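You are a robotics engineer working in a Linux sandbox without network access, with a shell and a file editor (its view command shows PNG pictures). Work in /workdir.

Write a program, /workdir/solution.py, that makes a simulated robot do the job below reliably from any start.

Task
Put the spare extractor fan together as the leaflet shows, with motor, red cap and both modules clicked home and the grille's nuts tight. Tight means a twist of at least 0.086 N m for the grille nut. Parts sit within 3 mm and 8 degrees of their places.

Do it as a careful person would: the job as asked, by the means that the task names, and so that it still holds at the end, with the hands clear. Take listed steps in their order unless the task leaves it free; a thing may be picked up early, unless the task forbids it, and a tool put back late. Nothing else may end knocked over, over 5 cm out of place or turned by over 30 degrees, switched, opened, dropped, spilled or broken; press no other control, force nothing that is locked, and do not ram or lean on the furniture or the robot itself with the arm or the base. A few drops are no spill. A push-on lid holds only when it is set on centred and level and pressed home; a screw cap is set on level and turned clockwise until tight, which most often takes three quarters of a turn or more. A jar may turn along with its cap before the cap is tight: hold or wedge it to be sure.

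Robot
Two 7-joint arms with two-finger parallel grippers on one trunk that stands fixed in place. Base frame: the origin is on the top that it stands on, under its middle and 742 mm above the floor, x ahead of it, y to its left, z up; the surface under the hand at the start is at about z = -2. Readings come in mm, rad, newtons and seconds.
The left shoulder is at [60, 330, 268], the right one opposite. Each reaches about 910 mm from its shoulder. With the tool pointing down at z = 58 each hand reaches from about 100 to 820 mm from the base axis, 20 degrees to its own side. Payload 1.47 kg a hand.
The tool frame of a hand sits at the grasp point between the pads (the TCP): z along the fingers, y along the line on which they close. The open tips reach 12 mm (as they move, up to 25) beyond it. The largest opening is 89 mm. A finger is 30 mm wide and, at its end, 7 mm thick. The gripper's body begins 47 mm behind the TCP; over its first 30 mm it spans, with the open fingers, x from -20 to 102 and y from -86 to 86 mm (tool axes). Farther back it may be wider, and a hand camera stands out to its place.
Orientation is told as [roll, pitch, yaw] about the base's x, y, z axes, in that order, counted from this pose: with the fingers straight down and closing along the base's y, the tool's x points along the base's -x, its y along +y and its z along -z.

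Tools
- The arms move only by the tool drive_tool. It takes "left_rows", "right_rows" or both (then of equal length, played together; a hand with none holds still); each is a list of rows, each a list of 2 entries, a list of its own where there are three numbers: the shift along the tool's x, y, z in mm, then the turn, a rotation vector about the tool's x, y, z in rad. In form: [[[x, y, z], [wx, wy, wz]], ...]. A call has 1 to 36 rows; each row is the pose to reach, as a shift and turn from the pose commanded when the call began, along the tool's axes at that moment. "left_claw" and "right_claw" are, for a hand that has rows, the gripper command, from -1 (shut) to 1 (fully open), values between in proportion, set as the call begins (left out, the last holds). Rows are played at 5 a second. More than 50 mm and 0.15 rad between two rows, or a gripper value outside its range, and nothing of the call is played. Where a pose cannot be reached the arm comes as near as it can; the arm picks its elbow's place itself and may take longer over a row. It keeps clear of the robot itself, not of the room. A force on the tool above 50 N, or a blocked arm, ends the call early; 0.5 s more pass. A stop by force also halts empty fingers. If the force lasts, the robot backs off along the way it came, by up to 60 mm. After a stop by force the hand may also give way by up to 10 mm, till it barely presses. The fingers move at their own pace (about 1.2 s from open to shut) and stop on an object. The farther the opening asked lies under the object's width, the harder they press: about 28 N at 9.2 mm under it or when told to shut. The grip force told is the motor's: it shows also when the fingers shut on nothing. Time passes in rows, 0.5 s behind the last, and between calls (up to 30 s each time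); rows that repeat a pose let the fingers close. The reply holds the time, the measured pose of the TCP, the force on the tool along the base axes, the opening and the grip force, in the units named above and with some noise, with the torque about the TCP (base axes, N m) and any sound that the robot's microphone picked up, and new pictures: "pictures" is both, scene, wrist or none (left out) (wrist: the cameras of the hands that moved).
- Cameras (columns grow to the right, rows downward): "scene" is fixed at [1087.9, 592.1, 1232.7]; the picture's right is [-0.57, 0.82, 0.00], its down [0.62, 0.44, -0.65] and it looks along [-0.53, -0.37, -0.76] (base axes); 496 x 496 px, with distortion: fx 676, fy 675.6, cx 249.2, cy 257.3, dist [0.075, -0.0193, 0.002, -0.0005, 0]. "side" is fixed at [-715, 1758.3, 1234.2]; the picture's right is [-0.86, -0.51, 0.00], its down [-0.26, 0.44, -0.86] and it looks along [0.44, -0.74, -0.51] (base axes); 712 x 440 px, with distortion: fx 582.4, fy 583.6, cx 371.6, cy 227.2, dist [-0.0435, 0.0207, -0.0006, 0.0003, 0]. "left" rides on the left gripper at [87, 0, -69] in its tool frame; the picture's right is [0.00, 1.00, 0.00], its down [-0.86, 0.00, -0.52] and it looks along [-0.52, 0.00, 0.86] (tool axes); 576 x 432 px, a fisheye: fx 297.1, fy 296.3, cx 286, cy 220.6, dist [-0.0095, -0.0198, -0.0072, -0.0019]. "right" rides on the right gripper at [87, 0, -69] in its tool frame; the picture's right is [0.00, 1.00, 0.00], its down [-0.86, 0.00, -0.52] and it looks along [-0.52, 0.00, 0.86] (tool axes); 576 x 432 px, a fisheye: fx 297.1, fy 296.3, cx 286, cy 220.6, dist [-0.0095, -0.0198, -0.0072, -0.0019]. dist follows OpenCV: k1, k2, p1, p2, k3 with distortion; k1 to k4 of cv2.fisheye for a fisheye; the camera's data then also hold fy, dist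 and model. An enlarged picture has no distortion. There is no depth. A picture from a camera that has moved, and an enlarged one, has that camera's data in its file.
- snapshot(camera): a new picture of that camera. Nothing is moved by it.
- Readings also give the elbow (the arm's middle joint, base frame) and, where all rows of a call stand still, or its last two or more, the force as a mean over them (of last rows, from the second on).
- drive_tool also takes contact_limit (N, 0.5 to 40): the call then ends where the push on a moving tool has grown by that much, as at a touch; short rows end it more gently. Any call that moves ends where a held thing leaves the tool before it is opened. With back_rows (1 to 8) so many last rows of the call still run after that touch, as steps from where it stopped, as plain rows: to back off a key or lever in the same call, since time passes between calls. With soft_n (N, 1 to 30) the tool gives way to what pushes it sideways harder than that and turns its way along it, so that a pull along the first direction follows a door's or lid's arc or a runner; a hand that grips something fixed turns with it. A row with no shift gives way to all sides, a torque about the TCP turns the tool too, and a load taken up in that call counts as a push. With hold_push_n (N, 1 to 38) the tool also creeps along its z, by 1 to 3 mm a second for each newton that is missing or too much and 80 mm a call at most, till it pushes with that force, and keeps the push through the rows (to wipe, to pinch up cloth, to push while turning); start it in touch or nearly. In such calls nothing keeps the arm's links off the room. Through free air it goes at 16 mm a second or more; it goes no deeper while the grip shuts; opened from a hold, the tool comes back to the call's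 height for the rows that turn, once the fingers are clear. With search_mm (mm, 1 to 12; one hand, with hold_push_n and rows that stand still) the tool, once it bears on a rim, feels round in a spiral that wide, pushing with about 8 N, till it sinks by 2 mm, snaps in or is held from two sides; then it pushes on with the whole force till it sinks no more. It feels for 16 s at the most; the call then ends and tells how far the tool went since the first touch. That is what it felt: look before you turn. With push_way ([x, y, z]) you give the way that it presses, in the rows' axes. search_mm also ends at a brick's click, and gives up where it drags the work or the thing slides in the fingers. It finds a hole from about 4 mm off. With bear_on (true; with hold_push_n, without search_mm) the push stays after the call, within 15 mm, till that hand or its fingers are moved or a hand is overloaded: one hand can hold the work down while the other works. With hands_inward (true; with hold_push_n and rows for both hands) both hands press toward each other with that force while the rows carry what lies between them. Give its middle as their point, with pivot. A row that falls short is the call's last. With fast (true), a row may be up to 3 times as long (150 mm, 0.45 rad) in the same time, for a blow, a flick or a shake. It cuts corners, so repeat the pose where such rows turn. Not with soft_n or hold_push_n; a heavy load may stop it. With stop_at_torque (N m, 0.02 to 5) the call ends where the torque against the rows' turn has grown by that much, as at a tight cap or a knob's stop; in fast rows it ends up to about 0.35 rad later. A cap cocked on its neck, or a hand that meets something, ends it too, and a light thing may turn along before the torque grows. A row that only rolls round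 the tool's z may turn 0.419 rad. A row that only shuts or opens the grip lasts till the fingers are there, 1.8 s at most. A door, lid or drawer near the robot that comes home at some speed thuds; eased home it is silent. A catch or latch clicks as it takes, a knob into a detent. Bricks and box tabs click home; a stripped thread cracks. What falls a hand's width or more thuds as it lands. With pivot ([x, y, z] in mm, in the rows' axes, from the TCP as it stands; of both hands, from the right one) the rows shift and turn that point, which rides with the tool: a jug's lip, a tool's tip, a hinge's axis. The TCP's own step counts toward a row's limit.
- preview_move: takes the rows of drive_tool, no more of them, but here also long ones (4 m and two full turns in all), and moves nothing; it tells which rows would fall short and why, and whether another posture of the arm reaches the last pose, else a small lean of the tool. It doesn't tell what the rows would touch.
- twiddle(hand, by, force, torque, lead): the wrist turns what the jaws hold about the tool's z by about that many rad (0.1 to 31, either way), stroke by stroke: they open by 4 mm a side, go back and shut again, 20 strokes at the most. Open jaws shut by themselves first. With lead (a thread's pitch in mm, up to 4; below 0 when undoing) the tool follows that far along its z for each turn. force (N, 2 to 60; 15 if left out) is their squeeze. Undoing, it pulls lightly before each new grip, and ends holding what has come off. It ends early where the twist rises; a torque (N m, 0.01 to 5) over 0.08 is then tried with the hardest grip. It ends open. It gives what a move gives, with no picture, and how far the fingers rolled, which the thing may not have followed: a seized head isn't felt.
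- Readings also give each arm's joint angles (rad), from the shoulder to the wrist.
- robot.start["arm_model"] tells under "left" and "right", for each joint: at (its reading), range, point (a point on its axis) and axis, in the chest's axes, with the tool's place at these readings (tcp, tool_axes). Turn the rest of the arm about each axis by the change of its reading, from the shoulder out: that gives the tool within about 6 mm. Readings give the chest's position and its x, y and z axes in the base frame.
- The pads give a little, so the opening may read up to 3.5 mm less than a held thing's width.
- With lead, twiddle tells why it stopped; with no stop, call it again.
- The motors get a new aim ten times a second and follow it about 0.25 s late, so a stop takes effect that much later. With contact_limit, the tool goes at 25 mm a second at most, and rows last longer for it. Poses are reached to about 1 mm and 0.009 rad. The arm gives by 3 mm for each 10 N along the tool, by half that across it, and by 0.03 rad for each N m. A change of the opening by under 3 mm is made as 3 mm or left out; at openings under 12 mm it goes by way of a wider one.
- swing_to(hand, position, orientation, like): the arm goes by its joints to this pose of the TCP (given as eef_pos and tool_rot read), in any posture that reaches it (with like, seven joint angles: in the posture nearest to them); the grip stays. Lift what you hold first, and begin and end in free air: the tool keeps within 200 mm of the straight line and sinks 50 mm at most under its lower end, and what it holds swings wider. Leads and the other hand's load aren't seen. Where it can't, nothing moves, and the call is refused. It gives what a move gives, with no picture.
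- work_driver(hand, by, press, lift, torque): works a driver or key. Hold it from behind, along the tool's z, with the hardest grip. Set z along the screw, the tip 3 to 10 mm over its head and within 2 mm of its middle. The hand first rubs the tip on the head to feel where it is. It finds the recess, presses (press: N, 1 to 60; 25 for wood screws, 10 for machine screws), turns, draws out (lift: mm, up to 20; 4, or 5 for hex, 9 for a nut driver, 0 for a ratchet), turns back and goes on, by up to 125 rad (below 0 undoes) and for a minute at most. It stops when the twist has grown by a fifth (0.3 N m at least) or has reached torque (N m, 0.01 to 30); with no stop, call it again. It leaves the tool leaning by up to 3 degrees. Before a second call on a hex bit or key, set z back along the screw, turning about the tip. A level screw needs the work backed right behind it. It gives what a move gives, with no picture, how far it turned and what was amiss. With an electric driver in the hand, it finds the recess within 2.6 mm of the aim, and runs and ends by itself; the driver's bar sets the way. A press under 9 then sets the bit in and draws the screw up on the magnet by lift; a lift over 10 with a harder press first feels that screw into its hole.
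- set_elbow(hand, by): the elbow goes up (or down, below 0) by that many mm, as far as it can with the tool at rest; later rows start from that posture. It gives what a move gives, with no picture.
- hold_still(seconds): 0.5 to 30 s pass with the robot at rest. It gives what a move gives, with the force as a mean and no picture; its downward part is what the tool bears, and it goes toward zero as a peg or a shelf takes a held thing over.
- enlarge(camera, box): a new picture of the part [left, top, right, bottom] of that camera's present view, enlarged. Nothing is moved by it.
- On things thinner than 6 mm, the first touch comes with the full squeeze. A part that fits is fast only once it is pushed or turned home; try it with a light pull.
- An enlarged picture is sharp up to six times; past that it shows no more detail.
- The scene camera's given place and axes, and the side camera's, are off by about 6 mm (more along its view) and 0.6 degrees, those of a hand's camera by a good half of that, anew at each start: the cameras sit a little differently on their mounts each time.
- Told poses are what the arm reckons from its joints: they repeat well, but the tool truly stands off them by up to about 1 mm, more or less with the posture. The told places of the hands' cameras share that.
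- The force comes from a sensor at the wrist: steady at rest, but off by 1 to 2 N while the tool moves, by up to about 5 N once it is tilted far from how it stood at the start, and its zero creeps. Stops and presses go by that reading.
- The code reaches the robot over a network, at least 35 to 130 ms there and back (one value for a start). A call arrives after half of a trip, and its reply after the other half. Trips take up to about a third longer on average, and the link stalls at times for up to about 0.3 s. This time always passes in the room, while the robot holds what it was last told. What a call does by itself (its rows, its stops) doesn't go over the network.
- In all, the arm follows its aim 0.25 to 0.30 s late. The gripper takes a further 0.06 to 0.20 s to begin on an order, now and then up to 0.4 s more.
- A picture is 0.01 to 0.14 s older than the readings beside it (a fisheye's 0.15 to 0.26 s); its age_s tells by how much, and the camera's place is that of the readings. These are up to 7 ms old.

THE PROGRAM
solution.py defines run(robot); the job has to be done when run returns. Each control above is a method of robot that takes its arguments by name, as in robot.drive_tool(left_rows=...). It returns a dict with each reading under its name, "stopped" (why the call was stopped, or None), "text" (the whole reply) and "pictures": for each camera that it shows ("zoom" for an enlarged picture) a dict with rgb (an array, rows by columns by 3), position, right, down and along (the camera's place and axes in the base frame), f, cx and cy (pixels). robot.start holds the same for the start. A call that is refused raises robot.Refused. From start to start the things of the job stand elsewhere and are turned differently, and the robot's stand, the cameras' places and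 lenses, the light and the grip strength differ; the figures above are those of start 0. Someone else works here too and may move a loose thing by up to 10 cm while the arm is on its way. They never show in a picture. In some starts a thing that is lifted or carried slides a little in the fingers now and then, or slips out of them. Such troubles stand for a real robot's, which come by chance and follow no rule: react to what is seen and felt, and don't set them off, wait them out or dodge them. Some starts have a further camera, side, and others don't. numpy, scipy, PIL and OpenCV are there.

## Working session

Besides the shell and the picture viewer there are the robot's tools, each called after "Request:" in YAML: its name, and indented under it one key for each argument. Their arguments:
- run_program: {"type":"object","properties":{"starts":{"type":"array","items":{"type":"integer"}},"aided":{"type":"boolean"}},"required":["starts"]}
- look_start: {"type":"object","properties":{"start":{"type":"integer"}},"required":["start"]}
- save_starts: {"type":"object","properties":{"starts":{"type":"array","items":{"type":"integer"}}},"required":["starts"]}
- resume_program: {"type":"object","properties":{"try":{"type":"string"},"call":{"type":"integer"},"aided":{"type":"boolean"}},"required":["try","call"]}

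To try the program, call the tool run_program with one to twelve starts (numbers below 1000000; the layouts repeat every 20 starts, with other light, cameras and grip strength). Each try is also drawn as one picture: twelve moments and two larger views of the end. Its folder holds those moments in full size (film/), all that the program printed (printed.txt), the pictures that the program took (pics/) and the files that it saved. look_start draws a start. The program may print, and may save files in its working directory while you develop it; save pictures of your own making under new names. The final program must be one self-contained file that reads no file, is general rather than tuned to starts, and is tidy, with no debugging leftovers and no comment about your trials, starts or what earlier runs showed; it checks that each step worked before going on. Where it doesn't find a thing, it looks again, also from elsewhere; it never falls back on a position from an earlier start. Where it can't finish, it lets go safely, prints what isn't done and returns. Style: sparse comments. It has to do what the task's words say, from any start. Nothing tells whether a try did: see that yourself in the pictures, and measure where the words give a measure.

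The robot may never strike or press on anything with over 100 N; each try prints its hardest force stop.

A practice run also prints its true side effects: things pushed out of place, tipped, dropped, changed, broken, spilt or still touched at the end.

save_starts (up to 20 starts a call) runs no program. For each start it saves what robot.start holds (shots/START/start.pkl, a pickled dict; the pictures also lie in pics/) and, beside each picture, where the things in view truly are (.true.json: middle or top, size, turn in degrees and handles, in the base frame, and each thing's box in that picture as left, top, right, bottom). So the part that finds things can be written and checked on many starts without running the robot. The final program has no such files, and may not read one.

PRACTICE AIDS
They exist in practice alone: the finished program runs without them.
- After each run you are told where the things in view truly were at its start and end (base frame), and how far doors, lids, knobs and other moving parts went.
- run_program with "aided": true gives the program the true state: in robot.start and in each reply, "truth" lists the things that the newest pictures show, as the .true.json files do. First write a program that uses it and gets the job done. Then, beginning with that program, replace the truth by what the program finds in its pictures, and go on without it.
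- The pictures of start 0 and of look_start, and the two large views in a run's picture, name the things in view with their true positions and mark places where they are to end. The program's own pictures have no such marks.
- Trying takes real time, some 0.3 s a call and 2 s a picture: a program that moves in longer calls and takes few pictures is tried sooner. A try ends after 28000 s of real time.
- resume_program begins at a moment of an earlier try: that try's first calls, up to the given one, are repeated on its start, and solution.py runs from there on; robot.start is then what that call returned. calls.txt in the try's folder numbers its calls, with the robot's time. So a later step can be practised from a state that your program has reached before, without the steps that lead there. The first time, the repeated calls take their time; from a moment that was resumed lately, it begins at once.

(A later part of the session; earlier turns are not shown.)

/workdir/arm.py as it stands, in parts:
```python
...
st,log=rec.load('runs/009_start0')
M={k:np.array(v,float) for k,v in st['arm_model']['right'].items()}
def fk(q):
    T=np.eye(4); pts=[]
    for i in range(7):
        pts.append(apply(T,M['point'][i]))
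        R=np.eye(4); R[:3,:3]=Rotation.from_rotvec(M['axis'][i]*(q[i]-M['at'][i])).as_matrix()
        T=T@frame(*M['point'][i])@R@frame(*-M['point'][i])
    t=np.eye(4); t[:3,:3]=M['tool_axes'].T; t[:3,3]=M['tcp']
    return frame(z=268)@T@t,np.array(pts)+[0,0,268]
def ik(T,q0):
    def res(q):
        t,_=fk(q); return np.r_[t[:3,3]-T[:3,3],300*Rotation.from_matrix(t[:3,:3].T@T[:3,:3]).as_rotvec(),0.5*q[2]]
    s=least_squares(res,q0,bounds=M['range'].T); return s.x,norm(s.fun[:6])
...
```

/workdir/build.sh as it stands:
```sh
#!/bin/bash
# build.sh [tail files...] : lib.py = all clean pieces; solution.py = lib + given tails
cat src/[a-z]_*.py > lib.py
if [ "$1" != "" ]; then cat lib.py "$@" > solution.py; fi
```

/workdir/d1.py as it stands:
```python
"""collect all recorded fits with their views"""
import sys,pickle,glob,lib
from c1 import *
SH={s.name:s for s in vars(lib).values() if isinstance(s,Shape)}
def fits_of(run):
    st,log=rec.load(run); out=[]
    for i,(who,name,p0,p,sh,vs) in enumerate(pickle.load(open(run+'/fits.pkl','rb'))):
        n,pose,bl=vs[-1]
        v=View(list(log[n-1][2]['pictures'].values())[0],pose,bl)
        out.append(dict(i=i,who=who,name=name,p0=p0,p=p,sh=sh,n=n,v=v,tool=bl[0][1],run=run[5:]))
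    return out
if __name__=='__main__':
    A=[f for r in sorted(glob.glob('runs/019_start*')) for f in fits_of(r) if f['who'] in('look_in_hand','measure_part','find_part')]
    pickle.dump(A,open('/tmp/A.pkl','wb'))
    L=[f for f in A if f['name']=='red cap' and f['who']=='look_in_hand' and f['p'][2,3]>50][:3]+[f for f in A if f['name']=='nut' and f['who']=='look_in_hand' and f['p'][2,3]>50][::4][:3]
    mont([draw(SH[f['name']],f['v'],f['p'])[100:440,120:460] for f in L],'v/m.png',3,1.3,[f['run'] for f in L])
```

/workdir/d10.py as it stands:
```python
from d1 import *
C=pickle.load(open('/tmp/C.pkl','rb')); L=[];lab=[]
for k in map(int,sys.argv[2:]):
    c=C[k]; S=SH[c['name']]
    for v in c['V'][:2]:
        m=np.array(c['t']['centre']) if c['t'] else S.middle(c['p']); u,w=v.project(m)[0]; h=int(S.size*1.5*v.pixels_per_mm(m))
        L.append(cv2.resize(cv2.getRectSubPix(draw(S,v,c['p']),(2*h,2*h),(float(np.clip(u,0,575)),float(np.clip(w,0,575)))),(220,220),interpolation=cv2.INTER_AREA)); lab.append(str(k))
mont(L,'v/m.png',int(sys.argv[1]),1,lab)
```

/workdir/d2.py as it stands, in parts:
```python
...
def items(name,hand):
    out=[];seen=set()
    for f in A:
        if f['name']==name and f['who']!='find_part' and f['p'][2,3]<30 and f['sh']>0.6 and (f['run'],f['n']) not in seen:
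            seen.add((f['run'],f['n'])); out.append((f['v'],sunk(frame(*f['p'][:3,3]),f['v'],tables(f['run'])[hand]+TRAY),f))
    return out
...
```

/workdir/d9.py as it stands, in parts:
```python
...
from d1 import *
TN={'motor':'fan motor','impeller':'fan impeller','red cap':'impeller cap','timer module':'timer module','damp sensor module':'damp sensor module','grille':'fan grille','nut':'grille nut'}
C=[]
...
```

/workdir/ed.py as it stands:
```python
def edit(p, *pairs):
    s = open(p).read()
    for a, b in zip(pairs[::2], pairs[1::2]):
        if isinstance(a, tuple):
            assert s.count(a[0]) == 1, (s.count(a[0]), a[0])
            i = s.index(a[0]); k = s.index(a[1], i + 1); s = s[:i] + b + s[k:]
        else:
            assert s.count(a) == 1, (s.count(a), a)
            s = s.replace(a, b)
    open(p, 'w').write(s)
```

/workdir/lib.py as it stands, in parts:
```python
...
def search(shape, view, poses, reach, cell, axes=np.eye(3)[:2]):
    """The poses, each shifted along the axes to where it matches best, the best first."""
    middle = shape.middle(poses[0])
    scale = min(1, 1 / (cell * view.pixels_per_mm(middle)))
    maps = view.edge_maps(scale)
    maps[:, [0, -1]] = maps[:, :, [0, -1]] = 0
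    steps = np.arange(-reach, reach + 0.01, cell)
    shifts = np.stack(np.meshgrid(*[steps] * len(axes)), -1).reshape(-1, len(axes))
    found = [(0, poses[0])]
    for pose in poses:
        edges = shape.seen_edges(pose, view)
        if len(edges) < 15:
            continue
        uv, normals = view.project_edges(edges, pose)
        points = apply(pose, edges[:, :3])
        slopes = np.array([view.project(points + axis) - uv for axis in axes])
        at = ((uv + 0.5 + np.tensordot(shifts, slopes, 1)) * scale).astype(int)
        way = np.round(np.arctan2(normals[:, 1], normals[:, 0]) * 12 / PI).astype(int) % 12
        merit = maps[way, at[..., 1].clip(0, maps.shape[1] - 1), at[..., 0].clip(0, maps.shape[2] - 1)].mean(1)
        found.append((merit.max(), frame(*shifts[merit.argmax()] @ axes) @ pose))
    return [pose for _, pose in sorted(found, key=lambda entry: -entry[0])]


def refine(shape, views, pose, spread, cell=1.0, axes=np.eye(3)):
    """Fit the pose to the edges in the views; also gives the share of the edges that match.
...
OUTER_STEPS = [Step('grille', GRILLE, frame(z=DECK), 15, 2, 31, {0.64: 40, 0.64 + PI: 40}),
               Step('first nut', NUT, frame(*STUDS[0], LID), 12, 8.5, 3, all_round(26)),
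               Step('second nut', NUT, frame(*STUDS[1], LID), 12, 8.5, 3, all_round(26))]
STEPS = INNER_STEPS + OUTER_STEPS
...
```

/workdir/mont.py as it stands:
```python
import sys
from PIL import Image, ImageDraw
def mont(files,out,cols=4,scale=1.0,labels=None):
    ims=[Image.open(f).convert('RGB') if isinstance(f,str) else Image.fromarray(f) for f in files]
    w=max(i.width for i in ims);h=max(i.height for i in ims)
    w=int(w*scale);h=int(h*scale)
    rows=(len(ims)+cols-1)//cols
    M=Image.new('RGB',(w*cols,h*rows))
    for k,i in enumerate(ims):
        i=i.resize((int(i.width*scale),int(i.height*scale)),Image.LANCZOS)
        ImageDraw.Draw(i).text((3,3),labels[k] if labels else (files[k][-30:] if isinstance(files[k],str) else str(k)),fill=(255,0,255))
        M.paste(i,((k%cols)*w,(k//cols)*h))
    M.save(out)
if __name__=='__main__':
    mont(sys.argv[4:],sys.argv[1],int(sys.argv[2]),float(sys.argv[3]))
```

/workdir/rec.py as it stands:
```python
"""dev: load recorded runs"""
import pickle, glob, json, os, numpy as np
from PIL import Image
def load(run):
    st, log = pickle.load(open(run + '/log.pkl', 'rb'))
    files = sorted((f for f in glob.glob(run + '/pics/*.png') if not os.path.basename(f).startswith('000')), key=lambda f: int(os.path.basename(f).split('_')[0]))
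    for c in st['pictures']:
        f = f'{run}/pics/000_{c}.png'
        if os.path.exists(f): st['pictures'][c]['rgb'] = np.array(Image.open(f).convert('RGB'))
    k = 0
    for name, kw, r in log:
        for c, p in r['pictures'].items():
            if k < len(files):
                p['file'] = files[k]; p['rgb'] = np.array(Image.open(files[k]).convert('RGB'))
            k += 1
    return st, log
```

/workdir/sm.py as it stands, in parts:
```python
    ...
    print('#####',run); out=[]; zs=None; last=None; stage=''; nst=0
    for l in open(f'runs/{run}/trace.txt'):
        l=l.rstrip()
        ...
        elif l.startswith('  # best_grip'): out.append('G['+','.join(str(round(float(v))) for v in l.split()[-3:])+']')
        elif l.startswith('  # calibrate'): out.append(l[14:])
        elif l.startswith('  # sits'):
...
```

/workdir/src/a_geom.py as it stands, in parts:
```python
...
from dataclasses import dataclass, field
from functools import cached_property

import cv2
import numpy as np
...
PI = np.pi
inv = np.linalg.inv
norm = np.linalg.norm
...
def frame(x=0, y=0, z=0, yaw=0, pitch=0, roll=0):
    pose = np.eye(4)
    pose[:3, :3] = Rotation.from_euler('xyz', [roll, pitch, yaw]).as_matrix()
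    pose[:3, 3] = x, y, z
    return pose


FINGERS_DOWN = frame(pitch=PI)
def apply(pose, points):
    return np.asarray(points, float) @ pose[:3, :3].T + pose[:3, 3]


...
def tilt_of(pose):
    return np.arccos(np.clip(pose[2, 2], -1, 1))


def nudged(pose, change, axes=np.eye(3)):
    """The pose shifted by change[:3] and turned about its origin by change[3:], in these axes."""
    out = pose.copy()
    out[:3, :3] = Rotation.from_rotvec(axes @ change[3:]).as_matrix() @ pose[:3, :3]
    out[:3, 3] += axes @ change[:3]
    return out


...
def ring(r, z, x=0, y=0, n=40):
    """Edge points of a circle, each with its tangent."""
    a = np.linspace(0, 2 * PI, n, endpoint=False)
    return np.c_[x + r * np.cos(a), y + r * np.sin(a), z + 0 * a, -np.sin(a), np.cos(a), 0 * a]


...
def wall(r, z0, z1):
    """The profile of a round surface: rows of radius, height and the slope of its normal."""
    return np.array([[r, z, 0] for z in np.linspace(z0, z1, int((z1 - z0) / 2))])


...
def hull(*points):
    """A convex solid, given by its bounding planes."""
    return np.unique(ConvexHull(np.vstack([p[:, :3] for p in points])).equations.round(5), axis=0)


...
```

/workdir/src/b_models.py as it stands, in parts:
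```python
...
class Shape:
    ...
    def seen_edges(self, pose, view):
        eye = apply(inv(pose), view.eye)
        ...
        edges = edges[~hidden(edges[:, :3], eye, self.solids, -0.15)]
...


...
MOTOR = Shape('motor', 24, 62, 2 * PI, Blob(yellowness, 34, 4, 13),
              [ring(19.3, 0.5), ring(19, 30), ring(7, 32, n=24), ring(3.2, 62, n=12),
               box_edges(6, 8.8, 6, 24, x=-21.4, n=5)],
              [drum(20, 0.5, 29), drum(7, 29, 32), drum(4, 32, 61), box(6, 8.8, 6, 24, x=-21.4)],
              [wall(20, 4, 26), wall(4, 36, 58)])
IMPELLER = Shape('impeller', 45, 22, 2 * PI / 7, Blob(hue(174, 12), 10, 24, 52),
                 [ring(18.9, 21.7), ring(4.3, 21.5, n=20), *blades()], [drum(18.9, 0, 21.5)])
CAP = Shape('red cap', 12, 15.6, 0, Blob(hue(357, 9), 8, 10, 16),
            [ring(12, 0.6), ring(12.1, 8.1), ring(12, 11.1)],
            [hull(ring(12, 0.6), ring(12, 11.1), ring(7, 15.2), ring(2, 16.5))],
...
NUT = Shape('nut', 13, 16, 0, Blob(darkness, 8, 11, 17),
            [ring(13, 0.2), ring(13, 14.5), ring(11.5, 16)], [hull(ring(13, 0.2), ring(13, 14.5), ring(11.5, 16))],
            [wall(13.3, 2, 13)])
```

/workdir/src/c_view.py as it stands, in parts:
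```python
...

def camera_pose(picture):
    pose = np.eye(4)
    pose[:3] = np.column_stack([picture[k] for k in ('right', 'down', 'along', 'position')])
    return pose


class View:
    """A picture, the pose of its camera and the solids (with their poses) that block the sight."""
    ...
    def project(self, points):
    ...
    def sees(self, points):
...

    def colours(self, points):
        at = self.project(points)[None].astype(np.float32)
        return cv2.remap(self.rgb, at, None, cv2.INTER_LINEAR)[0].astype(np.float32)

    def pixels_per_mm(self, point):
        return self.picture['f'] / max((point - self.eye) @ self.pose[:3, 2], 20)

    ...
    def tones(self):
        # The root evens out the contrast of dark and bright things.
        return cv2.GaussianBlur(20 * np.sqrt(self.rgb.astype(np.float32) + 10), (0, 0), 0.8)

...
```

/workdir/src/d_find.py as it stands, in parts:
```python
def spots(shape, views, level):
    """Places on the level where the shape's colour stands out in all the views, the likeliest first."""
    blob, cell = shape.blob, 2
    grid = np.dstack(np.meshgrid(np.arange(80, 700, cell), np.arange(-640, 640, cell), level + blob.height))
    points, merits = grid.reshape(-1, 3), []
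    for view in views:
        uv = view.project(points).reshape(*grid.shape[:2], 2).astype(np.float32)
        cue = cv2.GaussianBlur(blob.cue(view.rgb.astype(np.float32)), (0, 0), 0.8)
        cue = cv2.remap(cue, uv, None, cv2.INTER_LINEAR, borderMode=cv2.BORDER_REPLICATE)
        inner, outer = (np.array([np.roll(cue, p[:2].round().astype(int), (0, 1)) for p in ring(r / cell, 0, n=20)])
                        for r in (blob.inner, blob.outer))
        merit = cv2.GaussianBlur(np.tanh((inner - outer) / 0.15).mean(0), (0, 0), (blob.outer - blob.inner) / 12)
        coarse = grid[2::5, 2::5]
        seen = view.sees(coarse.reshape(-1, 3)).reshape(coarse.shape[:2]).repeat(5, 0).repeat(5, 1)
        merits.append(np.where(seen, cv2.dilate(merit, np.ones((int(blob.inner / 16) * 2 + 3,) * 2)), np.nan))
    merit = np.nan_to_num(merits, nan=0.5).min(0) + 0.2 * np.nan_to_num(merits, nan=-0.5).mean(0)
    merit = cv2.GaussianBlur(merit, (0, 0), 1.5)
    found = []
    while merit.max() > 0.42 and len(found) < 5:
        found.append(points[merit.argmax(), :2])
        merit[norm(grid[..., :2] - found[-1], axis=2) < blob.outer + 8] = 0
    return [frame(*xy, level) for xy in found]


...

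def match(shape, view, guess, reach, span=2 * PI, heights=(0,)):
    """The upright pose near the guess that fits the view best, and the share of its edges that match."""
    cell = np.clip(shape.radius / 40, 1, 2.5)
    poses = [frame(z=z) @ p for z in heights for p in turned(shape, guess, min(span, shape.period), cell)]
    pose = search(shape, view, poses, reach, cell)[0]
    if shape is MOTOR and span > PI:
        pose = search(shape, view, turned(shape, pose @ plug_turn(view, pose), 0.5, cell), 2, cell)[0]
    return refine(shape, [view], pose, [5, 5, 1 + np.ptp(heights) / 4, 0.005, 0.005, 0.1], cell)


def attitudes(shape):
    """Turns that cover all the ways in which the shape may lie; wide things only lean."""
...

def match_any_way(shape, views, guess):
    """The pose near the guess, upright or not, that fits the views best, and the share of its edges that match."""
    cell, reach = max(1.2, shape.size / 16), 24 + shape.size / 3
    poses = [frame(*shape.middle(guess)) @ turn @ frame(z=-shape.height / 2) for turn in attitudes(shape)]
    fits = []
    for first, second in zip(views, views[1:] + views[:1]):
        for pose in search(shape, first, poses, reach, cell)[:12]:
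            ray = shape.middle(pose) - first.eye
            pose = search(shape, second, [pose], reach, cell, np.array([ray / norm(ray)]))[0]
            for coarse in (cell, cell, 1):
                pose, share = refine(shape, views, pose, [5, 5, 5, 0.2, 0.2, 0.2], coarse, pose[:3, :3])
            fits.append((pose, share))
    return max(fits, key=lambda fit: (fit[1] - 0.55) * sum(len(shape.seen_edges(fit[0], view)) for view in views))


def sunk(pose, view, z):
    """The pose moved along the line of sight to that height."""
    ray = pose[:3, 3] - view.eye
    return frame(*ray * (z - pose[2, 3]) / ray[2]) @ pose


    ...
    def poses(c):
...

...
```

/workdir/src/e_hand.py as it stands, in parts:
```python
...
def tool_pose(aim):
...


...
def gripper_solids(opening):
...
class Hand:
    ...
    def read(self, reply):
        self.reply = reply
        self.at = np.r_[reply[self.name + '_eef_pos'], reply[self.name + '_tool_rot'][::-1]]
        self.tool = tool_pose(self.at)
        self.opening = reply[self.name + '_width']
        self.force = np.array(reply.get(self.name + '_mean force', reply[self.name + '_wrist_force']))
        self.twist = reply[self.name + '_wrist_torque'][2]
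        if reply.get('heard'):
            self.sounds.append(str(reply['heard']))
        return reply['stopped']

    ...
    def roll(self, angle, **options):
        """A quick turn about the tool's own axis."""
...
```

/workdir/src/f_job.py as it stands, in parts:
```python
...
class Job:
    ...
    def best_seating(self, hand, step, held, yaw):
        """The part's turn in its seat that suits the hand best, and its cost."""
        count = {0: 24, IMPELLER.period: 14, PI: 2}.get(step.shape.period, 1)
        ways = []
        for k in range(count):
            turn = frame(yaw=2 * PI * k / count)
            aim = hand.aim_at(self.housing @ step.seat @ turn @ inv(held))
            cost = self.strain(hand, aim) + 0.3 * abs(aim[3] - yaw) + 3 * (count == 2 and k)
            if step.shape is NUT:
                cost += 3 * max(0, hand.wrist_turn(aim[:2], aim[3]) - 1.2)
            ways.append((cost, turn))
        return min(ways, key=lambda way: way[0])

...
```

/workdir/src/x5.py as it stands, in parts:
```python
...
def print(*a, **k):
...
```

```bash
cd /workdir && cat > /tmp/e.py <<'EOF'
from ed import edit
edit('src/f_job.py', "count = {0: 24, IMPELLER.period: 14, PI: 2}.get(step.shape.period, 1)", "count = round(2 * PI / step.shape.period) if step.shape.period else 24",
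 "3 * (count == 2 and k)", "3 * bool(k and step.shape.period)")
EOF
PYTHONPATH=. python3 /tmp/e.py && ./build.sh src/devtail.py; rm -rf src_bak3; cp -r src src_bak3; time python3 d9.py 020_start1 020_start3 020_start6 020_start8 021_start1 021_start3 021_start6 021_start8
```

```text
motor
  true: 38:2v g18 e4 t90/90 0.72 | 39:2v g6 e3 t0/0 0.71 | 51:2v g23 e2 t0/0 0.94 | 78:3v g20 e66 t90/140 0.46 | 82:3v g74 e66 t107/65 0.33 |
  false: 0.39 0.39 0.38 0.37 0.37 0.36 0.35 0.35
impeller
  true: 15:3v g7 e1 t0/0 0.71 | 16:3v g6 e1 t0/0 0.67 | 17:3v g7 e1 t0/0 0.69 | 18:3v g7 e1 t0/0 0.71 | 84:2v g8 e1 t15/15 0.79 | 85:2v g8 e0 t15/15 0.74 | 86:3v g7 e1 t15/15 0.75 | 87:3v g7 e0 t15/15 0.72 |
  false: 0.25
red cap
  true: 19:2v g2 e3 t0/33 0.58 |
  false: 0.32
timer module
  true: 24:3v g11 e1 t90/91 0.67 | 25:3v g12 e2 t90/92 0.59 | 55:2v g2 e1 t0/0 0.91 | 56:2v g1 e0 t0/0 0.95 | 91:2v g5 e1 t180/179 0.80 |
  false: 0.71 0.48
damp sensor module
  true: 20:2v g12 e1 t48/47 0.69 | 21:2v g13 e1 t55/54 0.58 | 22:3v g3 e2 t180/90 0.65 | 54:2v g26 e57 t27/95 0.62 | 89:3v g16 e2 t90/89 0.70 |
  false: 0.89 0.59
grille
  true: 27:2v g33 e1 t20/21 0.89 | 28:2v g33 e6 t21/25 0.41 | 40:2v g10 e1 t7/6 0.92 | 41:2v g12 e1 t7/6 0.92 | 42:2v g10 e1 t7/6 0.94 | 57:2v g6 e1 t4/4 0.89 | 58:2v g6 e1 t4/4 0.89 | 59:2v g6 e1 t4/4 0.89 | 60:2v g6 e1 t4/4 0.90 | 92:2v g5 e2 t3/3 0.88 | 93:2v g5 e1 t3/3 0.90 | 94:2v g4 e1 t3/3 0.89 |
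  false: 0.33
nut
  true: 43:2v g34 e2 t7/174 0.64 | 48:2v g34 e1 t7/173 0.75 | 61:2v g31 e1 t87/87 0.87 | 62:2v g34 e11 t87/172 0.55 | 66:2v g30 e1 t87/88 0.86 | 67:2v g31 e1 t87/89 0.79 | 98:2v g13 e36 t0/70 0.51 | 99:2v g4 e26 t0/173 0.44 | 100:2v g4 e2 t0/1 0.58 | 101:2v g6 e7 t0/114 0.45 | 103:2v g47 e52 t91/120 0.00 | 113:2v g20 e7 t0/1 0.49 |
  false: 0.58 0.58 0.57 0.55 0.51 0.51 0.51 0.50
real	0m29.744s
user	0m23.376s
sys	0m2.515s
```

```bash
cd /workdir && python3 d10.py 6 15 19 25 21 22 38 43 62 100 101 113 54
```

```text
(no output)
```

View /workdir/v/m.png

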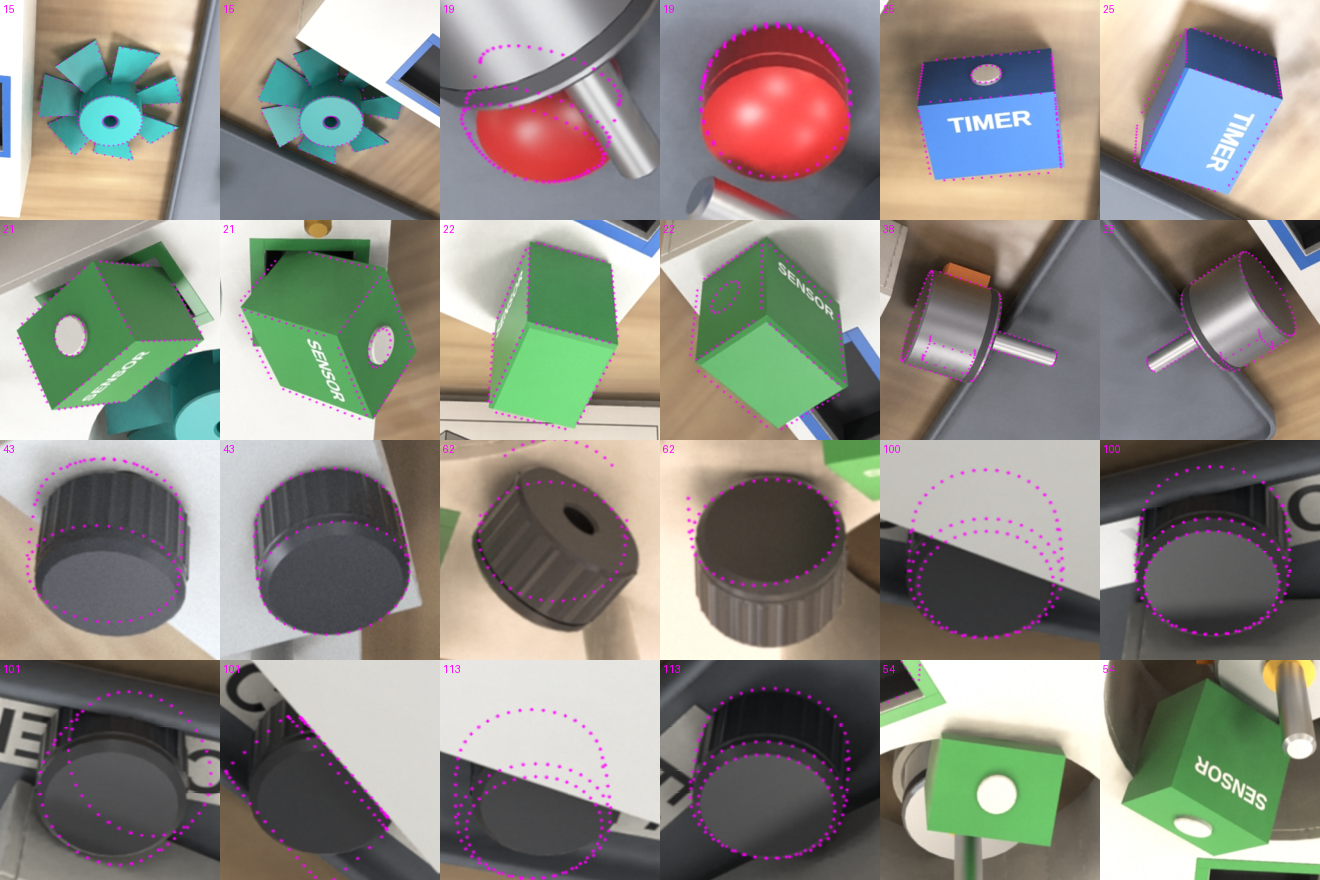

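```bash
cd /workdir && cat arm.py; python3 -c "
import pickle
s=pickle.load(open('runs/023_start10/log.pkl','rb'))[0]
for h in('left','right'):
  print([ (round(j['at'],2),j['range']) for j in s['arm_model'][h]['joints']])
  print([ (j['point']) for j in s['arm_model'][h]['joints']])
"; cat c1.py
```

```text
from c1 import *
import glob,json,pickle
st,log=rec.load('runs/009_start0')
M={k:np.array(v,float) for k,v in st['arm_model']['right'].items()}
def fk(q):
    T=np.eye(4); pts=[]
    for i in range(7):
        pts.append(apply(T,M['point'][i]))
        R=np.eye(4); R[:3,:3]=Rotation.from_rotvec(M['axis'][i]*(q[i]-M['at'][i])).as_matrix()
        T=T@frame(*M['point'][i])@R@frame(*-M['point'][i])
    t=np.eye(4); t[:3,:3]=M['tool_axes'].T; t[:3,3]=M['tcp']
    return frame(z=268)@T@t,np.array(pts)+[0,0,268]
def ik(T,q0):
    def res(q):
        t,_=fk(q); return np.r_[t[:3,3]-T[:3,3],300*Rotation.from_matrix(t[:3,:3].T@T[:3,:3]).as_rotvec(),0.5*q[2]]
    s=least_squares(res,q0,bounds=M['range'].T); return s.x,norm(s.fun[:6])
def layout(s):
    T={}
    for f in glob.glob(f'shots/{s}/pics/*.true.json'):
        d=json.load(open(f)); d=d['things'] if isinstance(d,dict) else d
        for t in d:
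            k=t['name']
            if 'nut' in k and k in T and norm(np.subtract(T[k]['centre'],t['centre']))>20: k+='2'
            T.setdefault(k,t)
    return T
if __name__=='__main__':
    for r in (120,140,160,180,190,200,210,220,240,260,300,500,560,650,690,710):
        T=frame(60+r,-330,25,-1.57)@FINGERS_DOWN
        q,e=ik(T,[0,-.3,0,2.5,0,.9,-1.5]); q2,e2=ik(T,[0,-.3,0,2.5,3,-.9,1.5])
        print(r,q,round(e,1),fk(q)[1][3],'| flip',q2,round(e2,1))
    for s in range(20):
        o=[]
        for k,t in layout(s).items():
            if any(w in k for w in('motor','impeller','module','grille','housing')):
                c=np.array(t['centre'][:2]); d=sorted([norm(c-[60,330]),norm(c-[60,-330])])
                if d[0]<240: o.append(f"{k.split()[-1]} {d[0]:.0f}/{d[1]:.0f}")
        print(s,o)
import rec, time
from lib import *
from mont import mont
np.set_printoptions(precision=2,suppress=True,linewidth=160)
def views_of(run):
    st,log=rec.load(run)
    class R: start=st
    hands={n:Hand(R,n) for n in ('left','right')}
    out=[]
    for n,kw,r in log:
        if 'left_eef_pos' in r:
            for h in hands.values(): h.read(r)
        if n in('snapshot','enlarge'):
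            h=hands[kw['camera']]
            v=h.view(list(r['pictures'].values())[0]); v.hand=h.name; v.kind=n; v.tool=h.tool; v.opening=h.opening; v.truth=r.get('truth')
            out.append(v)
    return st,log,out
def truth(st,log):
    T={}
    for r in [st]+[l[2] for l in log]:
        for t in r.get('truth',[]) or []:
            k=t['name']
            if 'nut' in k:
                if k in T and norm(np.subtract(T[k]['centre'],t['centre']))>20: k+='2'
            T.setdefault(k,t)
    return {k:frame(t['centre'][0],t['centre'][1],t['foot_top_z'][0],np.radians(t['yaw']+90)) for k,t in T.items() if 'foot_top_z' in t}
def draw(shape,view,pose,img=None,col=(255,0,255)):
    img=view.rgb.copy() if img is None else img
    e=shape.seen_edges(pose,view)
    for u,v in view.project(apply(pose,e[:,:3])): cv2.circle(img,(int(u*16),int(v*16)),14,col,-1,cv2.LINE_AA,4)
    return img
def p6(p): return np.r_[p[:3,3],np.degrees(Rotation.from_matrix(p[:3,:3]).as_euler('xyz'))]
if __name__=='__main__':
  for s in (0,2,4,5,7,9,11,12,14,18,19):
    st,log,V=views_of(f'runs/008_start{s}')
    T=truth(st,log); H=T['spare fan housing']
    print(s,p6(H), list(T) if s==0 else '')
    for v in V:
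        if v.kind!='enlarge': continue
        t=time.time()
        g=frame(6,-5,0)@H@frame(yaw=0.05)
        p=search(HOUSING,v,turned(HOUSING,g,0.3,2.5),25,2.5)
        t1=time.time()
        p,sh=refine(HOUSING,[v],p,[10,10,10,.03,.03,.1],cell=2.5)
        print('  ',v.hand,p6(p),round(sh,2),round(t1-t,2),round(time.time()-t1,2))Traceback (most recent call last):
  File "<string>", line 5, in <module>
    print([ (round(j['at'],2),j['range']) for j in s['arm_model'][h]['joints']])
                                                   ~~~~~~~~~~~~~~~~~^^^^^^^^^^
KeyError: 'joints'
```

```bash
cd /workdir && cat > /tmp/a.py <<'EOF'
from arm import *
print(M['range'].T); print(M['point'])
for r in (220,300,400):
  for pitch in (0.85,):
    for turn in (0,0.4,0.8,1.2,1.57,2.0):
        q=np.array([0,-.3,0,2.3,0,1.1,-3.14+turn]); out=[]
        for p in np.linspace(0,pitch,6):
            T=frame(60+r,-330,35,-turn,p)@FINGERS_DOWN
            q,e=ik(T,np.clip(q,M['range'][:,0]+1e-3,M['range'][:,1]-1e-3))
        P=fk(q)[1]
        print(r,pitch,turn,q,round(e,1),'elbow',P[3].round(),'wrist',P[5].round())
EOF
PYTHONPATH=. python3 /tmp/a.py
```

```text
Traceback (most recent call last):
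  File "/tmp/a.py", line 1, in <module>
    from arm import *
  File "/workdir/arm.py", line 1, in <module>
    from c1 import *
  File "/workdir/c1.py", line 2, in <module>
    from lib import *
  File "/workdir/lib.py", line 9, in <module>
    import cv2
ModuleNotFoundError: No module named 'cv2'
```

```bash
cd /workdir && echo $PYTHONPATH; cp /tmp/a.py a1.py; python3 a1.py
```

```text
[[-3.05 -2.02 -3.05 -0.05 -3.05 -1.66 -3.05]
 [ 3.05  2.06  3.05  3.16  3.05  3.11  3.05]]
[[  60.  -330.     0. ]
 [  60.  -330.     0. ]
 [  28.3 -401.6  282.4]
 [  73.3 -377.1  293.6]
 [ 373.1 -195.7  270.6]
 [ 373.1 -195.7  270.6]
 [ 436.7 -154.   173.7]]
220 0.85 0 [ 1.74 -2.02 -1.53  2.23 -1.08  2.36 -1.91] 0.0 elbow [ 157. -581.  141.] wrist [ 449. -402.  217.]
220 0.85 0.4 [-0.17  0.29  0.    2.42  0.18  1.27 -3.04] 0.0 elbow [ 192. -353.  534.] wrist [ 402. -390.  255.]
220 0.85 0.8 [-0.34  0.24  0.    2.51  0.37  1.21 -2.96] 0.0 elbow [ 173. -370.  540.] wrist [ 365. -437.  254.]
220 0.85 1.2 [-0.49  0.15  0.    2.64  0.57  1.13 -2.89] 0.0 elbow [ 146. -376.  549.] wrist [ 312. -464.  253.]
220 0.85 1.57 [-0.6   0.05 -0.    2.79  0.8   1.04 -2.86] 0.0 elbow [ 116. -369.  558.] wrist [ 259. -467.  253.]
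220 0.85 2.0 [-0.68 -0.1  -0.    2.99  1.13  0.94 -2.84] 0.0 elbow [  78. -344.  565.] wrist [ 202. -446.  252.]
300 0.85 0 [ 2.   -2.02 -1.4   1.92 -1.16  2.43 -2.  ] 0.0 elbow [ 217. -552.  148.] wrist [ 525. -399.  221.]
300 0.85 0.4 [-0.15  0.47  0.    2.12  0.19  1.39 -3.01] 0.0 elbow [ 238. -356.  505.] wrist [ 481. -392.  254.]
300 0.85 0.8 [-0.28  0.41  0.    2.23  0.39  1.3  -2.89] 0.0 elbow [ 218. -376.  516.] wrist [ 442. -441.  253.]
300 0.85 1.2 [-0.4   0.32  0.    2.39  0.62  1.18 -2.81] 0.0 elbow [ 190. -385.  530.] wrist [ 387. -468.  252.]
300 0.85 1.57 [-0.47  0.21  0.    2.57  0.88  1.05 -2.77] 0.0 elbow [ 160. -381.  544.] wrist [ 332. -469.  251.]
300 0.85 2.0 [-0.49  0.07 -0.    2.78  1.27  0.9  -2.77] 0.0 elbow [ 124. -364.  557.] wrist [ 277. -445.  251.]
400 0.85 0 [-0.16  0.77  0.2   1.6  -0.1   1.63 -3.05] 0.0 elbow [ 299. -358.  443.] wrist [ 595. -337.  255.]
400 0.85 0.4 [-0.13  0.73  0.    1.66  0.2   1.58 -2.96] 0.0 elbow [ 292. -359.  452.] wrist [ 580. -396.  254.]
400 0.85 0.8 [-0.24  0.64  0.    1.82  0.41  1.45 -2.8 ] 0.0 elbow [ 272. -382.  471.] wrist [ 538. -447.  252.]
400 0.85 1.2 [-0.33  0.53  0.    2.04  0.65  1.27 -2.69] 0.0 elbow [ 242. -392.  495.] wrist [ 480. -473.  249.]
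400 0.85 1.57 [-0.37  0.41  0.    2.26  0.91  1.09 -2.64] 0.0 elbow [ 213. -389.  516.] wrist [ 423. -471.  248.]
400 0.85 2.0 [-0.35  0.27  0.    2.49  1.32  0.88 -2.64] 0.0 elbow [ 180. -374.  537.] wrist [ 368. -443.  248.]
```

```bash
cd /workdir && cat > /tmp/e.py <<'EOF'
from ed import edit
edit('src/c_view.py', ('    def colours(self, points):', '    def pixels_per_mm'), '''    def sample(self, image, grid):
        """What an image made from this view shows at a grid of points."""
        at = self.project(grid.reshape(-1, 3)).reshape(*grid.shape[:2], 2).astype(np.float32)
        return cv2.remap(image.astype(np.float32), at, None, cv2.INTER_LINEAR, borderMode=cv2.BORDER_REPLICATE)

    def covers(self, grid):
        coarse = grid[2::5, 2::5]
        return self.sees(coarse.reshape(-1, 3)).reshape(coarse.shape[:2]).repeat(5, 0).repeat(5, 1)

''')
edit('src/d_find.py', ('def spots(', 'def match(shape'), '''GRID = 2


def table_grid(z):
    return np.dstack(np.meshgrid(np.arange(80, 700, GRID), np.arange(-640, 640, GRID), z))


def peaks(merit, least, spacing, level):
    """Up to five places on the level where the merit is highest, the best first."""
    grid, found = table_grid(level), []
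    while merit.max() > least and len(found) < 5:
        found.append(frame(*grid.reshape(-1, 3)[merit.argmax()]))
        merit[norm(grid - found[-1][:3, 3], axis=2) < spacing] = 0
    return found


def spots(shape, views, level):
    """Places on the level where the shape's colour stands out in all the views."""
    blob, grid, merits = shape.blob, table_grid(level + shape.blob.height), []
    for view in views:
        cue = view.sample(blur(blob.cue(view.rgb.astype(np.float32)), 0.8), grid)
        inner, outer = (np.array([np.roll(cue, p[:2].round().astype(int), (0, 1)) for p in ring(r / GRID, 0, n=20)])
                        for r in (blob.inner, blob.outer))
        merit = blur(np.tanh((inner - outer) / 0.15).mean(0), (blob.outer - blob.inner) / 12)
        merit = cv2.dilate(merit, np.ones((int(blob.inner / 16) * 2 + 3,) * 2))
        merits.append(np.where(view.covers(grid), merit, np.nan))
    merit = np.nan_to_num(merits, nan=0.5).min(0) + 0.2 * np.nan_to_num(merits, nan=-0.5).mean(0)
    return peaks(blur(merit, 1.5), 0.42, blob.outer + 8, level)


def changes(earlier, later, level):
    """Places on the level that have changed their looks in views from the same poses."""
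    grid, merits = table_grid(level + 15), []
    for old, new in zip(earlier, later):
        change = blur(new.sample(new.tones, grid) - old.sample(old.tones, grid), 1)
        merit = blur(norm(change - np.median(change, (0, 1)), axis=2).clip(20, 70), 5)
        merits.append(np.where(new.covers(grid), merit, 26))
    return peaks(np.min(merits, 0) + 0.2 * np.mean(merits, 0), 33, 45, level)


def plug_turn(views, pose):
    """The turn that brings the motor's plug to where the views show orange."""
    around = apply(pose, ring(22.3, 24, n=120)[None, :, :3] * [-1, -1, 1])
    rgb = np.vstack([view.sample(view.rgb, around) for view in views])
    orange = np.sum(((rgb[..., 0] - rgb[..., 2]) / (rgb[..., 0] + rgb[..., 2] + 30)).clip(0) ** 2, 0)
    return frame(yaw=2 * PI * uniform_filter1d(orange, 7, mode='wrap').argmax() / len(orange))


''', 'plug_turn(view, pose), 0.5', 'plug_turn([view], pose), 0.5')
edit('src/c_view.py', 'def camera_pose(picture):', '''def blur(image, width):
    return cv2.GaussianBlur(image, (0, 0), width)


def camera_pose(picture):''', 'cv2.GaussianBlur(20 * np.sqrt(self.rgb.astype(np.float32) + 10), (0, 0), 0.8)', 'blur(20 * np.sqrt(self.rgb.astype(np.float32) + 10), 0.8)')
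EOF
python3 /tmp/e.py && ./build.sh && cat > d11.py <<'EOF'
from d1 import *
import re
TN={'motor':'fan motor','impeller':'fan impeller','red cap':'impeller cap','timer module':'timer module','damp sensor module':'damp sensor module','grille':'fan grille','first nut':'grille nut','second nut':'grille nut'}
for run in sys.argv[1:]:
    st,log=rec.load('runs/'+run); n=0; first={}; seen=[]; out=[]
    for l in open(f'runs/{run}/trace.txt'):
        m=re.match(r'(\d+) ',l)
        if m: n=int(m[1])
        if l.startswith('  # calibrate'): table=float(l.split('housing')[1].split()[2])
        if l.startswith('== fit'):
            h,name=l.split()[2],' '.join(l.split()[3:])
            ks=[k for k in range(n,min(n+12,len(log))) if log[k][0]=='snapshot'][:2]
            if len(ks)<2: continue
            V=[]
            for k in ks:
                r=log[k-1][2]; tool=tool_pose(np.r_[r[h+'_eef_pos'],r[h+'_tool_rot'][::-1]]); p=log[k][2]['pictures'][h]
                V.append(View(p,camera_pose(p),[(gripper_solids(89),tool)]))
            T=[t for k in ks for t in log[k][2].get('truth',[]) if t['name']==TN[name]]
            if name not in first: first[name]=V,T; continue
            T=[t for t in T if all(norm(np.subtract(t['centre'],u['centre']))>4 for u in first[name][1])]
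            if not T or T[0]['centre'] in seen or sum(o.startswith(name[:4]) for o in out)>1: continue
            seen.append(T[0]['centre']); c=np.array(T[0]['centre'])
            d=[round(norm(p[:2,3]-c[:2])) for p in changes(first[name][0],V,table+4)]
            out.append(f"{name[:4]} z{c[2]-table:.0f} {d}")
    print(run,*out,sep=' | ')
EOF
python3 d11.py 020_start1 020_start3 020_start6 020_start8 021_start1 021_start3 021_start6 021_start8
```

```text
020_start1
020_start3
020_start6
020_start8
021_start1 | moto z22 [599, 551, 441, 489, 411] | impe z10 [9, 220, 215, 256, 39] | impe z10 [9, 220, 94, 215, 85] | damp z63 [36, 329, 81, 467, 81] | damp z65 [331, 56, 81, 470, 11] | time z11 [5, 254, 289, 233, 47] | time z11 [6, 251, 290, 49, 250] | gril z57 [162, 171, 81, 92, 153] | gril z57 [162, 171, 81, 90, 154]
021_start3 | moto z18 [524, 400, 579, 479, 472] | gril z80 [157, 313, 183, 296, 70] | gril z80 [156, 312, 182, 295, 72] | firs z86 [278, 55] | firs z86 [53, 273, 8, 202]
021_start6 | moto z81 [512, 448, 26, 399, 385] | impe z15 [61, 23, 39, 30, 86] | red  z16 [111, 4] | damp z46 [223, 15, 53] | time z21 [123, 14, 155, 33, 145] | time z21 [120, 4, 150, 109, 144] | gril z32 [169, 80, 180, 77, 72] | gril z32 [168, 81, 180, 77, 162] | firs z65 [456, 28, 322, 430, 411] | firs z65 [326, 28] | seco z65 [51, 267, 274, 284, 217] | seco z12 [65, 172, 30, 141, 107]
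021_start8 | moto z22 [252, 349, 461, 411, 336] | impe z22 [10, 164, 168, 36, 204] | impe z22 [7, 165, 103, 53, 168] | red  z15 [5, 93, 139, 153, 95] | damp z11 [12, 129, 33] | time z17 [6, 215, 260] | gril z30 [85, 120, 118, 71, 30] | gril z30 [83, 121, 120, 73, 28] | firs z11 [38, 86, 197, 103, 201] | firs z11 [95, 204, 55, 42, 200] | seco z11 [342, 162, 230, 70, 201]
```

```bash
cd /workdir && cat > /tmp/e.py <<'EOF'
from ed import edit
edit('src/d_find.py', 'def changes(earlier, later, level):\n    """Places on the level that have changed their looks in views from the same poses."""',
'def changes(earlier, later, near, level):\n    """Places near a pose that have changed their looks between views from the same places."""',
'    return peaks(np.min(merits, 0) + 0.2 * np.mean(merits, 0), 33, 45, level)',
'    distance = norm(grid[..., :2] - near[:2, 3], axis=2)\n    return peaks(np.min(merits, 0) + 0.2 * np.mean(merits, 0) - (distance / 35) ** 2, 30, 45, level)')
edit('d11.py', "changes(first[name][0],V,table+4)", "changes(first[name][0],V,lost,table+4)",
"        if m: n=int(m[1])\n", "        if m: n=int(m[1])\n        if re.match(r'\\d+ [LR] ',l): pos=[float(v) for v in l.split('>')[1].split()[:3]]\n        if 'TEST drop' in l: lost=frame(*pos)\n",
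'''z{c[2]-table:.0f} {d}''', '''z{c[2]-table:.0f} d{norm(c[:2]-lost[:2,3]):.0f} {d}''', '>1: continue', '>0: continue')
EOF
python3 /tmp/e.py && ./build.sh && python3 d11.py 021_start1 021_start3 021_start6 021_start8
```

```text
021_start1 | moto z22 d92 [68, 22, 263, 26, 90] | impe z10 d32 [6, 40, 46, 41, 50] | damp z63 d4 [34, 80, 79, 59] | time z11 d27 [7, 45] | gril z57 d25 [21, 80, 67, 40, 82]
021_start3 | moto z18 d47 [33, 107, 128, 79, 141] | gril z80 d2 [25, 70, 69, 70, 40] | firs z86 d16 [55]
021_start6 | moto z81 d21 [24, 62, 94, 71, 116] | impe z15 d32 [23, 58, 30, 40, 85] | red  z16 d56 [111, 3] | damp z46 d32 [15, 54, 219, 30] | time z21 d7 [14, 121, 33, 36] | gril z32 d19 [79, 80, 73, 38, 64] | firs z65 d28 [28, 64, 48, 103] | seco z65 d26 [51, 72, 61, 118, 55]
021_start8 | moto z22 d47 [35, 96, 63, 78, 14] | impe z22 d19 [9, 36, 42, 156, 45] | red  z15 d87 [5, 93, 139, 151, 95] | damp z11 d123 [14, 129] | time z17 d100 [7, 214] | gril z30 d5 [30, 82, 38, 45, 96] | firs z11 d157 [197, 99, 187, 108, 210] | seco z11 d114 [162, 205, 130, 126, 91]
```

```bash
cd /workdir && python3 - <<'EOF'
s=open('d11.py').read()
s=s.replace("for run in sys.argv","L=[]\nfor run in sys.argv").replace("            out.append(f","""            if name[:4] in('moto','firs'):
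                g=table_grid(table+19); i,j=int((c[1]+640)/2),int((c[0]-80)/2)
                for o,nw in zip(first[name][0],V):
                    for v in (o,nw): L.append(cv2.getRectSubPix(v.sample(v.rgb,g).astype(np.uint8),(120,120),(j,i)))
            out.append(f""")+"mont(L,'v/m.png',8,1.3,['']*len(L))\n"
open('d12.py','w').write(s)
EOF
python3 d12.py 021_start1 021_start3 021_start6 021_start8 >/dev/null
```

```text
(no output)
```

View /workdir/v/m.png

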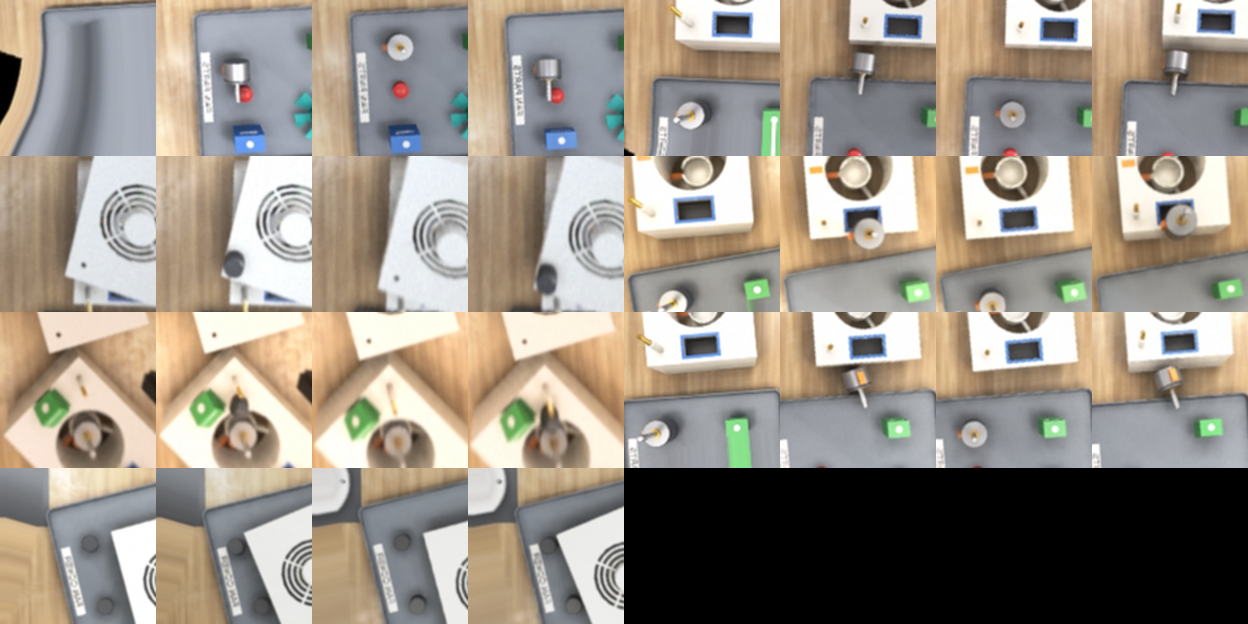

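```bash
cd /workdir && cat > /tmp/e.py <<'EOF'
from ed import edit
edit('src/d_find.py', "        change = blur(new.sample(new.tones, grid) - old.sample(old.tones, grid), 1)\n        merit = blur(norm(change - np.median(change, (0, 1)), axis=2).clip(20, 70), 5)",
"        change = blur(200 * np.log(new.sample(new.tones, grid) / old.sample(old.tones, grid)), 1)\n        merit = blur(norm(change - blur(change, 25), axis=2).clip(20, 70), 5)")
edit('d11.py', "if log[k][0]=='snapshot'][:2]", "if log[k][0]=='snapshot' and k>n][:2]")
EOF
python3 /tmp/e.py && ./build.sh && python3 d11.py 021_start1 021_start3 021_start6 021_start8
```

```text
021_start1 | moto z22 d92 [20, 62, 29] | impe z10 d32 [16, 30, 37, 44] | damp z63 d4 [30] | time z11 d27 [8] | gril z57 d25 [79, 83, 38, 38, 65]
021_start3 | moto z18 d47 [44, 122, 4, 81, 136] | gril z80 d2 [21, 52, 83, 142, 134] | firs z86 d16 [55]
021_start6 | moto z81 d21 [17, 112] | impe z15 d32 [23, 58, 40, 27, 84] | red  z16 d56 [111, 3] | damp z46 d32 [11, 54] | time z21 d7 [8, 119] | gril z32 d19 [35, 66, 89, 38, 100] | firs z65 d28 [30] | seco z65 d26 [50, 72, 61, 55, 115]
021_start8 | moto z22 d47 [42, 87, 9, 51, 117] | impe z22 d19 [14, 33, 160, 41, 47] | red  z15 d87 [5, 93, 139, 151, 96] | damp z11 d123 [18, 132] | time z17 d100 [7] | gril z30 d5 [31, 71, 43, 91, 117] | firs z11 d157 [100, 196, 108, 190, 54] | seco z11 d114 [164, 207, 129, 114, 233]
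```

```bash
cd /workdir && cat > /tmp/e.py <<'EOF'
from ed import edit
edit('src/d_find.py', ('def match_any_way(', 'def sunk('), '''def settle(shape, views, pose, cell):
    """Fit the pose freely. Gives the evidence for it, the share of its edges that match and the pose."""
    for coarse in (cell, cell, 1):
        pose = refine(shape, views, pose, [5, 5, 5, 0.2, 0.2, 0.2], coarse, pose[:3, :3])[0]
    # Each view is a little off on its own, as the arm's poses are.
    shares = [refine(shape, [view], pose, [0.7, 0.7, 0.7, 0.005, 0.005, 0.005])[1] for view in views]
    counts = [len(shape.seen_edges(pose, view)) + 1 for view in views]
    share = np.average(shares, weights=counts) * (sorted(counts)[-2] > 15)
    return (share - 0.6) * sum(counts), share, pose


def match_any_way(shape, views, guess):
    """The pose near the guess, upright or not, that fits the views best, and the share of its edges that match."""
    cell, reach, middle = max(1.2, shape.size / 16), 24 + shape.size / 3, frame(z=shape.height / 2)
    poses = [frame(*shape.middle(guess)) @ turn @ inv(middle) for turn in attitudes(shape)]
    fits = []
    for first, second in zip(views, views[1:] + views[:1]):
        for pose in search(shape, first, poses, reach, cell)[:12]:
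            ray = shape.middle(pose) - first.eye
            pose = search(shape, second, [pose], reach, cell, np.array([ray / norm(ray)]))[0]
            fits.append(settle(shape, views, pose @ plug_turn(views, pose) if shape is MOTOR else pose, cell))
    if shape.size < 30:
        # A squat part looks much the same when it lies on another side.
        pose = max(fits, key=itemgetter(0))[2] @ middle
        for turn in Rotation.create_group('O').as_rotvec():
            fits.append(settle(shape, views, pose @ nudged(frame(), np.r_[0, 0, 0, turn]) @ inv(middle), cell))
    _, share, pose = max(fits, key=itemgetter(0))
    return pose, share


''', "sorted(found, key=lambda entry: -entry[0])", "sorted(found, key=itemgetter(0), reverse=True)")
edit('src/a_geom.py', 'from functools import cached_property\n', 'from functools import cached_property\nfrom operator import itemgetter\n')
edit('src/b_models.py', "[ring(12, 0.6), ring(12.1, 8.1), ring(12, 11.1)],", "[ring(12, 0.6), ring(12.1, 8.1), ring(12, 11.1), ring(4.2, 0.3, n=20)],",
"            [ring(13, 0.2), ring(13, 14.5), ring(11.5, 16)], [hull(ring(13, 0.2), ring(13, 14.5), ring(11.5, 16))],\n            [wall(13.3, 2, 13)])",
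"            [ring(13, 0.2), ring(13, 14.5), ring(11.5, 16), ring(3.3, 0, n=20)],\n            [hull(ring(13, 0.2), ring(13, 14.5), ring(11.5, 16))], [wall(13.3, 2, 13)])")
EOF
python3 /tmp/e.py && ./build.sh && cat > d13.py <<'EOF'
from d1 import *
from multiprocessing import Pool
cv2.setNumThreads(1)
C=pickle.load(open('/tmp/C.pkl','rb'))
def f(k):
    c=C[k]; t=time.process_time(); p,sh=match_any_way(SH[c['name']],c['V'],c['p0']); return p,sh,time.process_time()-t
ks=[k for k,c in enumerate(C) if c['t'] or c['sh']>0.38]
for k,(p,sh,t) in zip(ks,Pool(2).map(f,ks,1)): C[k].update(p=p,sh=sh,cpu=t)
pickle.dump(C,open('/tmp/C.pkl','wb'))
for name,S in SH.items():
    if name=='housing': continue
    print(name,'cpu',round(max(c.get('cpu',0) for c in C if c['name']==name)))
    print('  true:',*[f"{k}:{len(c['V'])}v e{norm(S.middle(c['p'])-c['t']['centre']):.0f} t{c['t']['tilt']}/{np.degrees(tilt_of(c['p'])):.0f} {c['sh']:.2f} |" for k,c in enumerate(C) if c['name']==name and c['t']])
    print('  false:',*sorted([f"{c['sh']:.2f}#{k}" for k,c in enumerate(C) if c['name']==name and not c['t']])[::-1][:6])
EOF
OMP_NUM_THREADS=1 python3 d13.py
```

```text
Traceback (most recent call last):
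  File "/tmp/e.py", line 2, in <module>
    edit('src/d_find.py', ('def match_any_way(', 'def sunk('), '''def settle(shape, views, pose, cell):
    ~~~~^^^^^^^^^^^^^^^^^^^^^^^^^^^^^^^^^^^^^^^^^^^^^^^^^^^^^^^^^^^^^^^^^^^^^^^^^^^^^^^^^^^^^^^^^^^^^^^
  File "/workdir/ed.py", line 8, in edit
    assert s.count(a) == 1, (s.count(a), a)
           ^^^^^^^^^^^^^^^
AssertionError: (0, 'sorted(found, key=lambda entry: -entry[0])')
python3.13: can't open file '/workdir/d13.py': [Errno 2] No such file or directory
```

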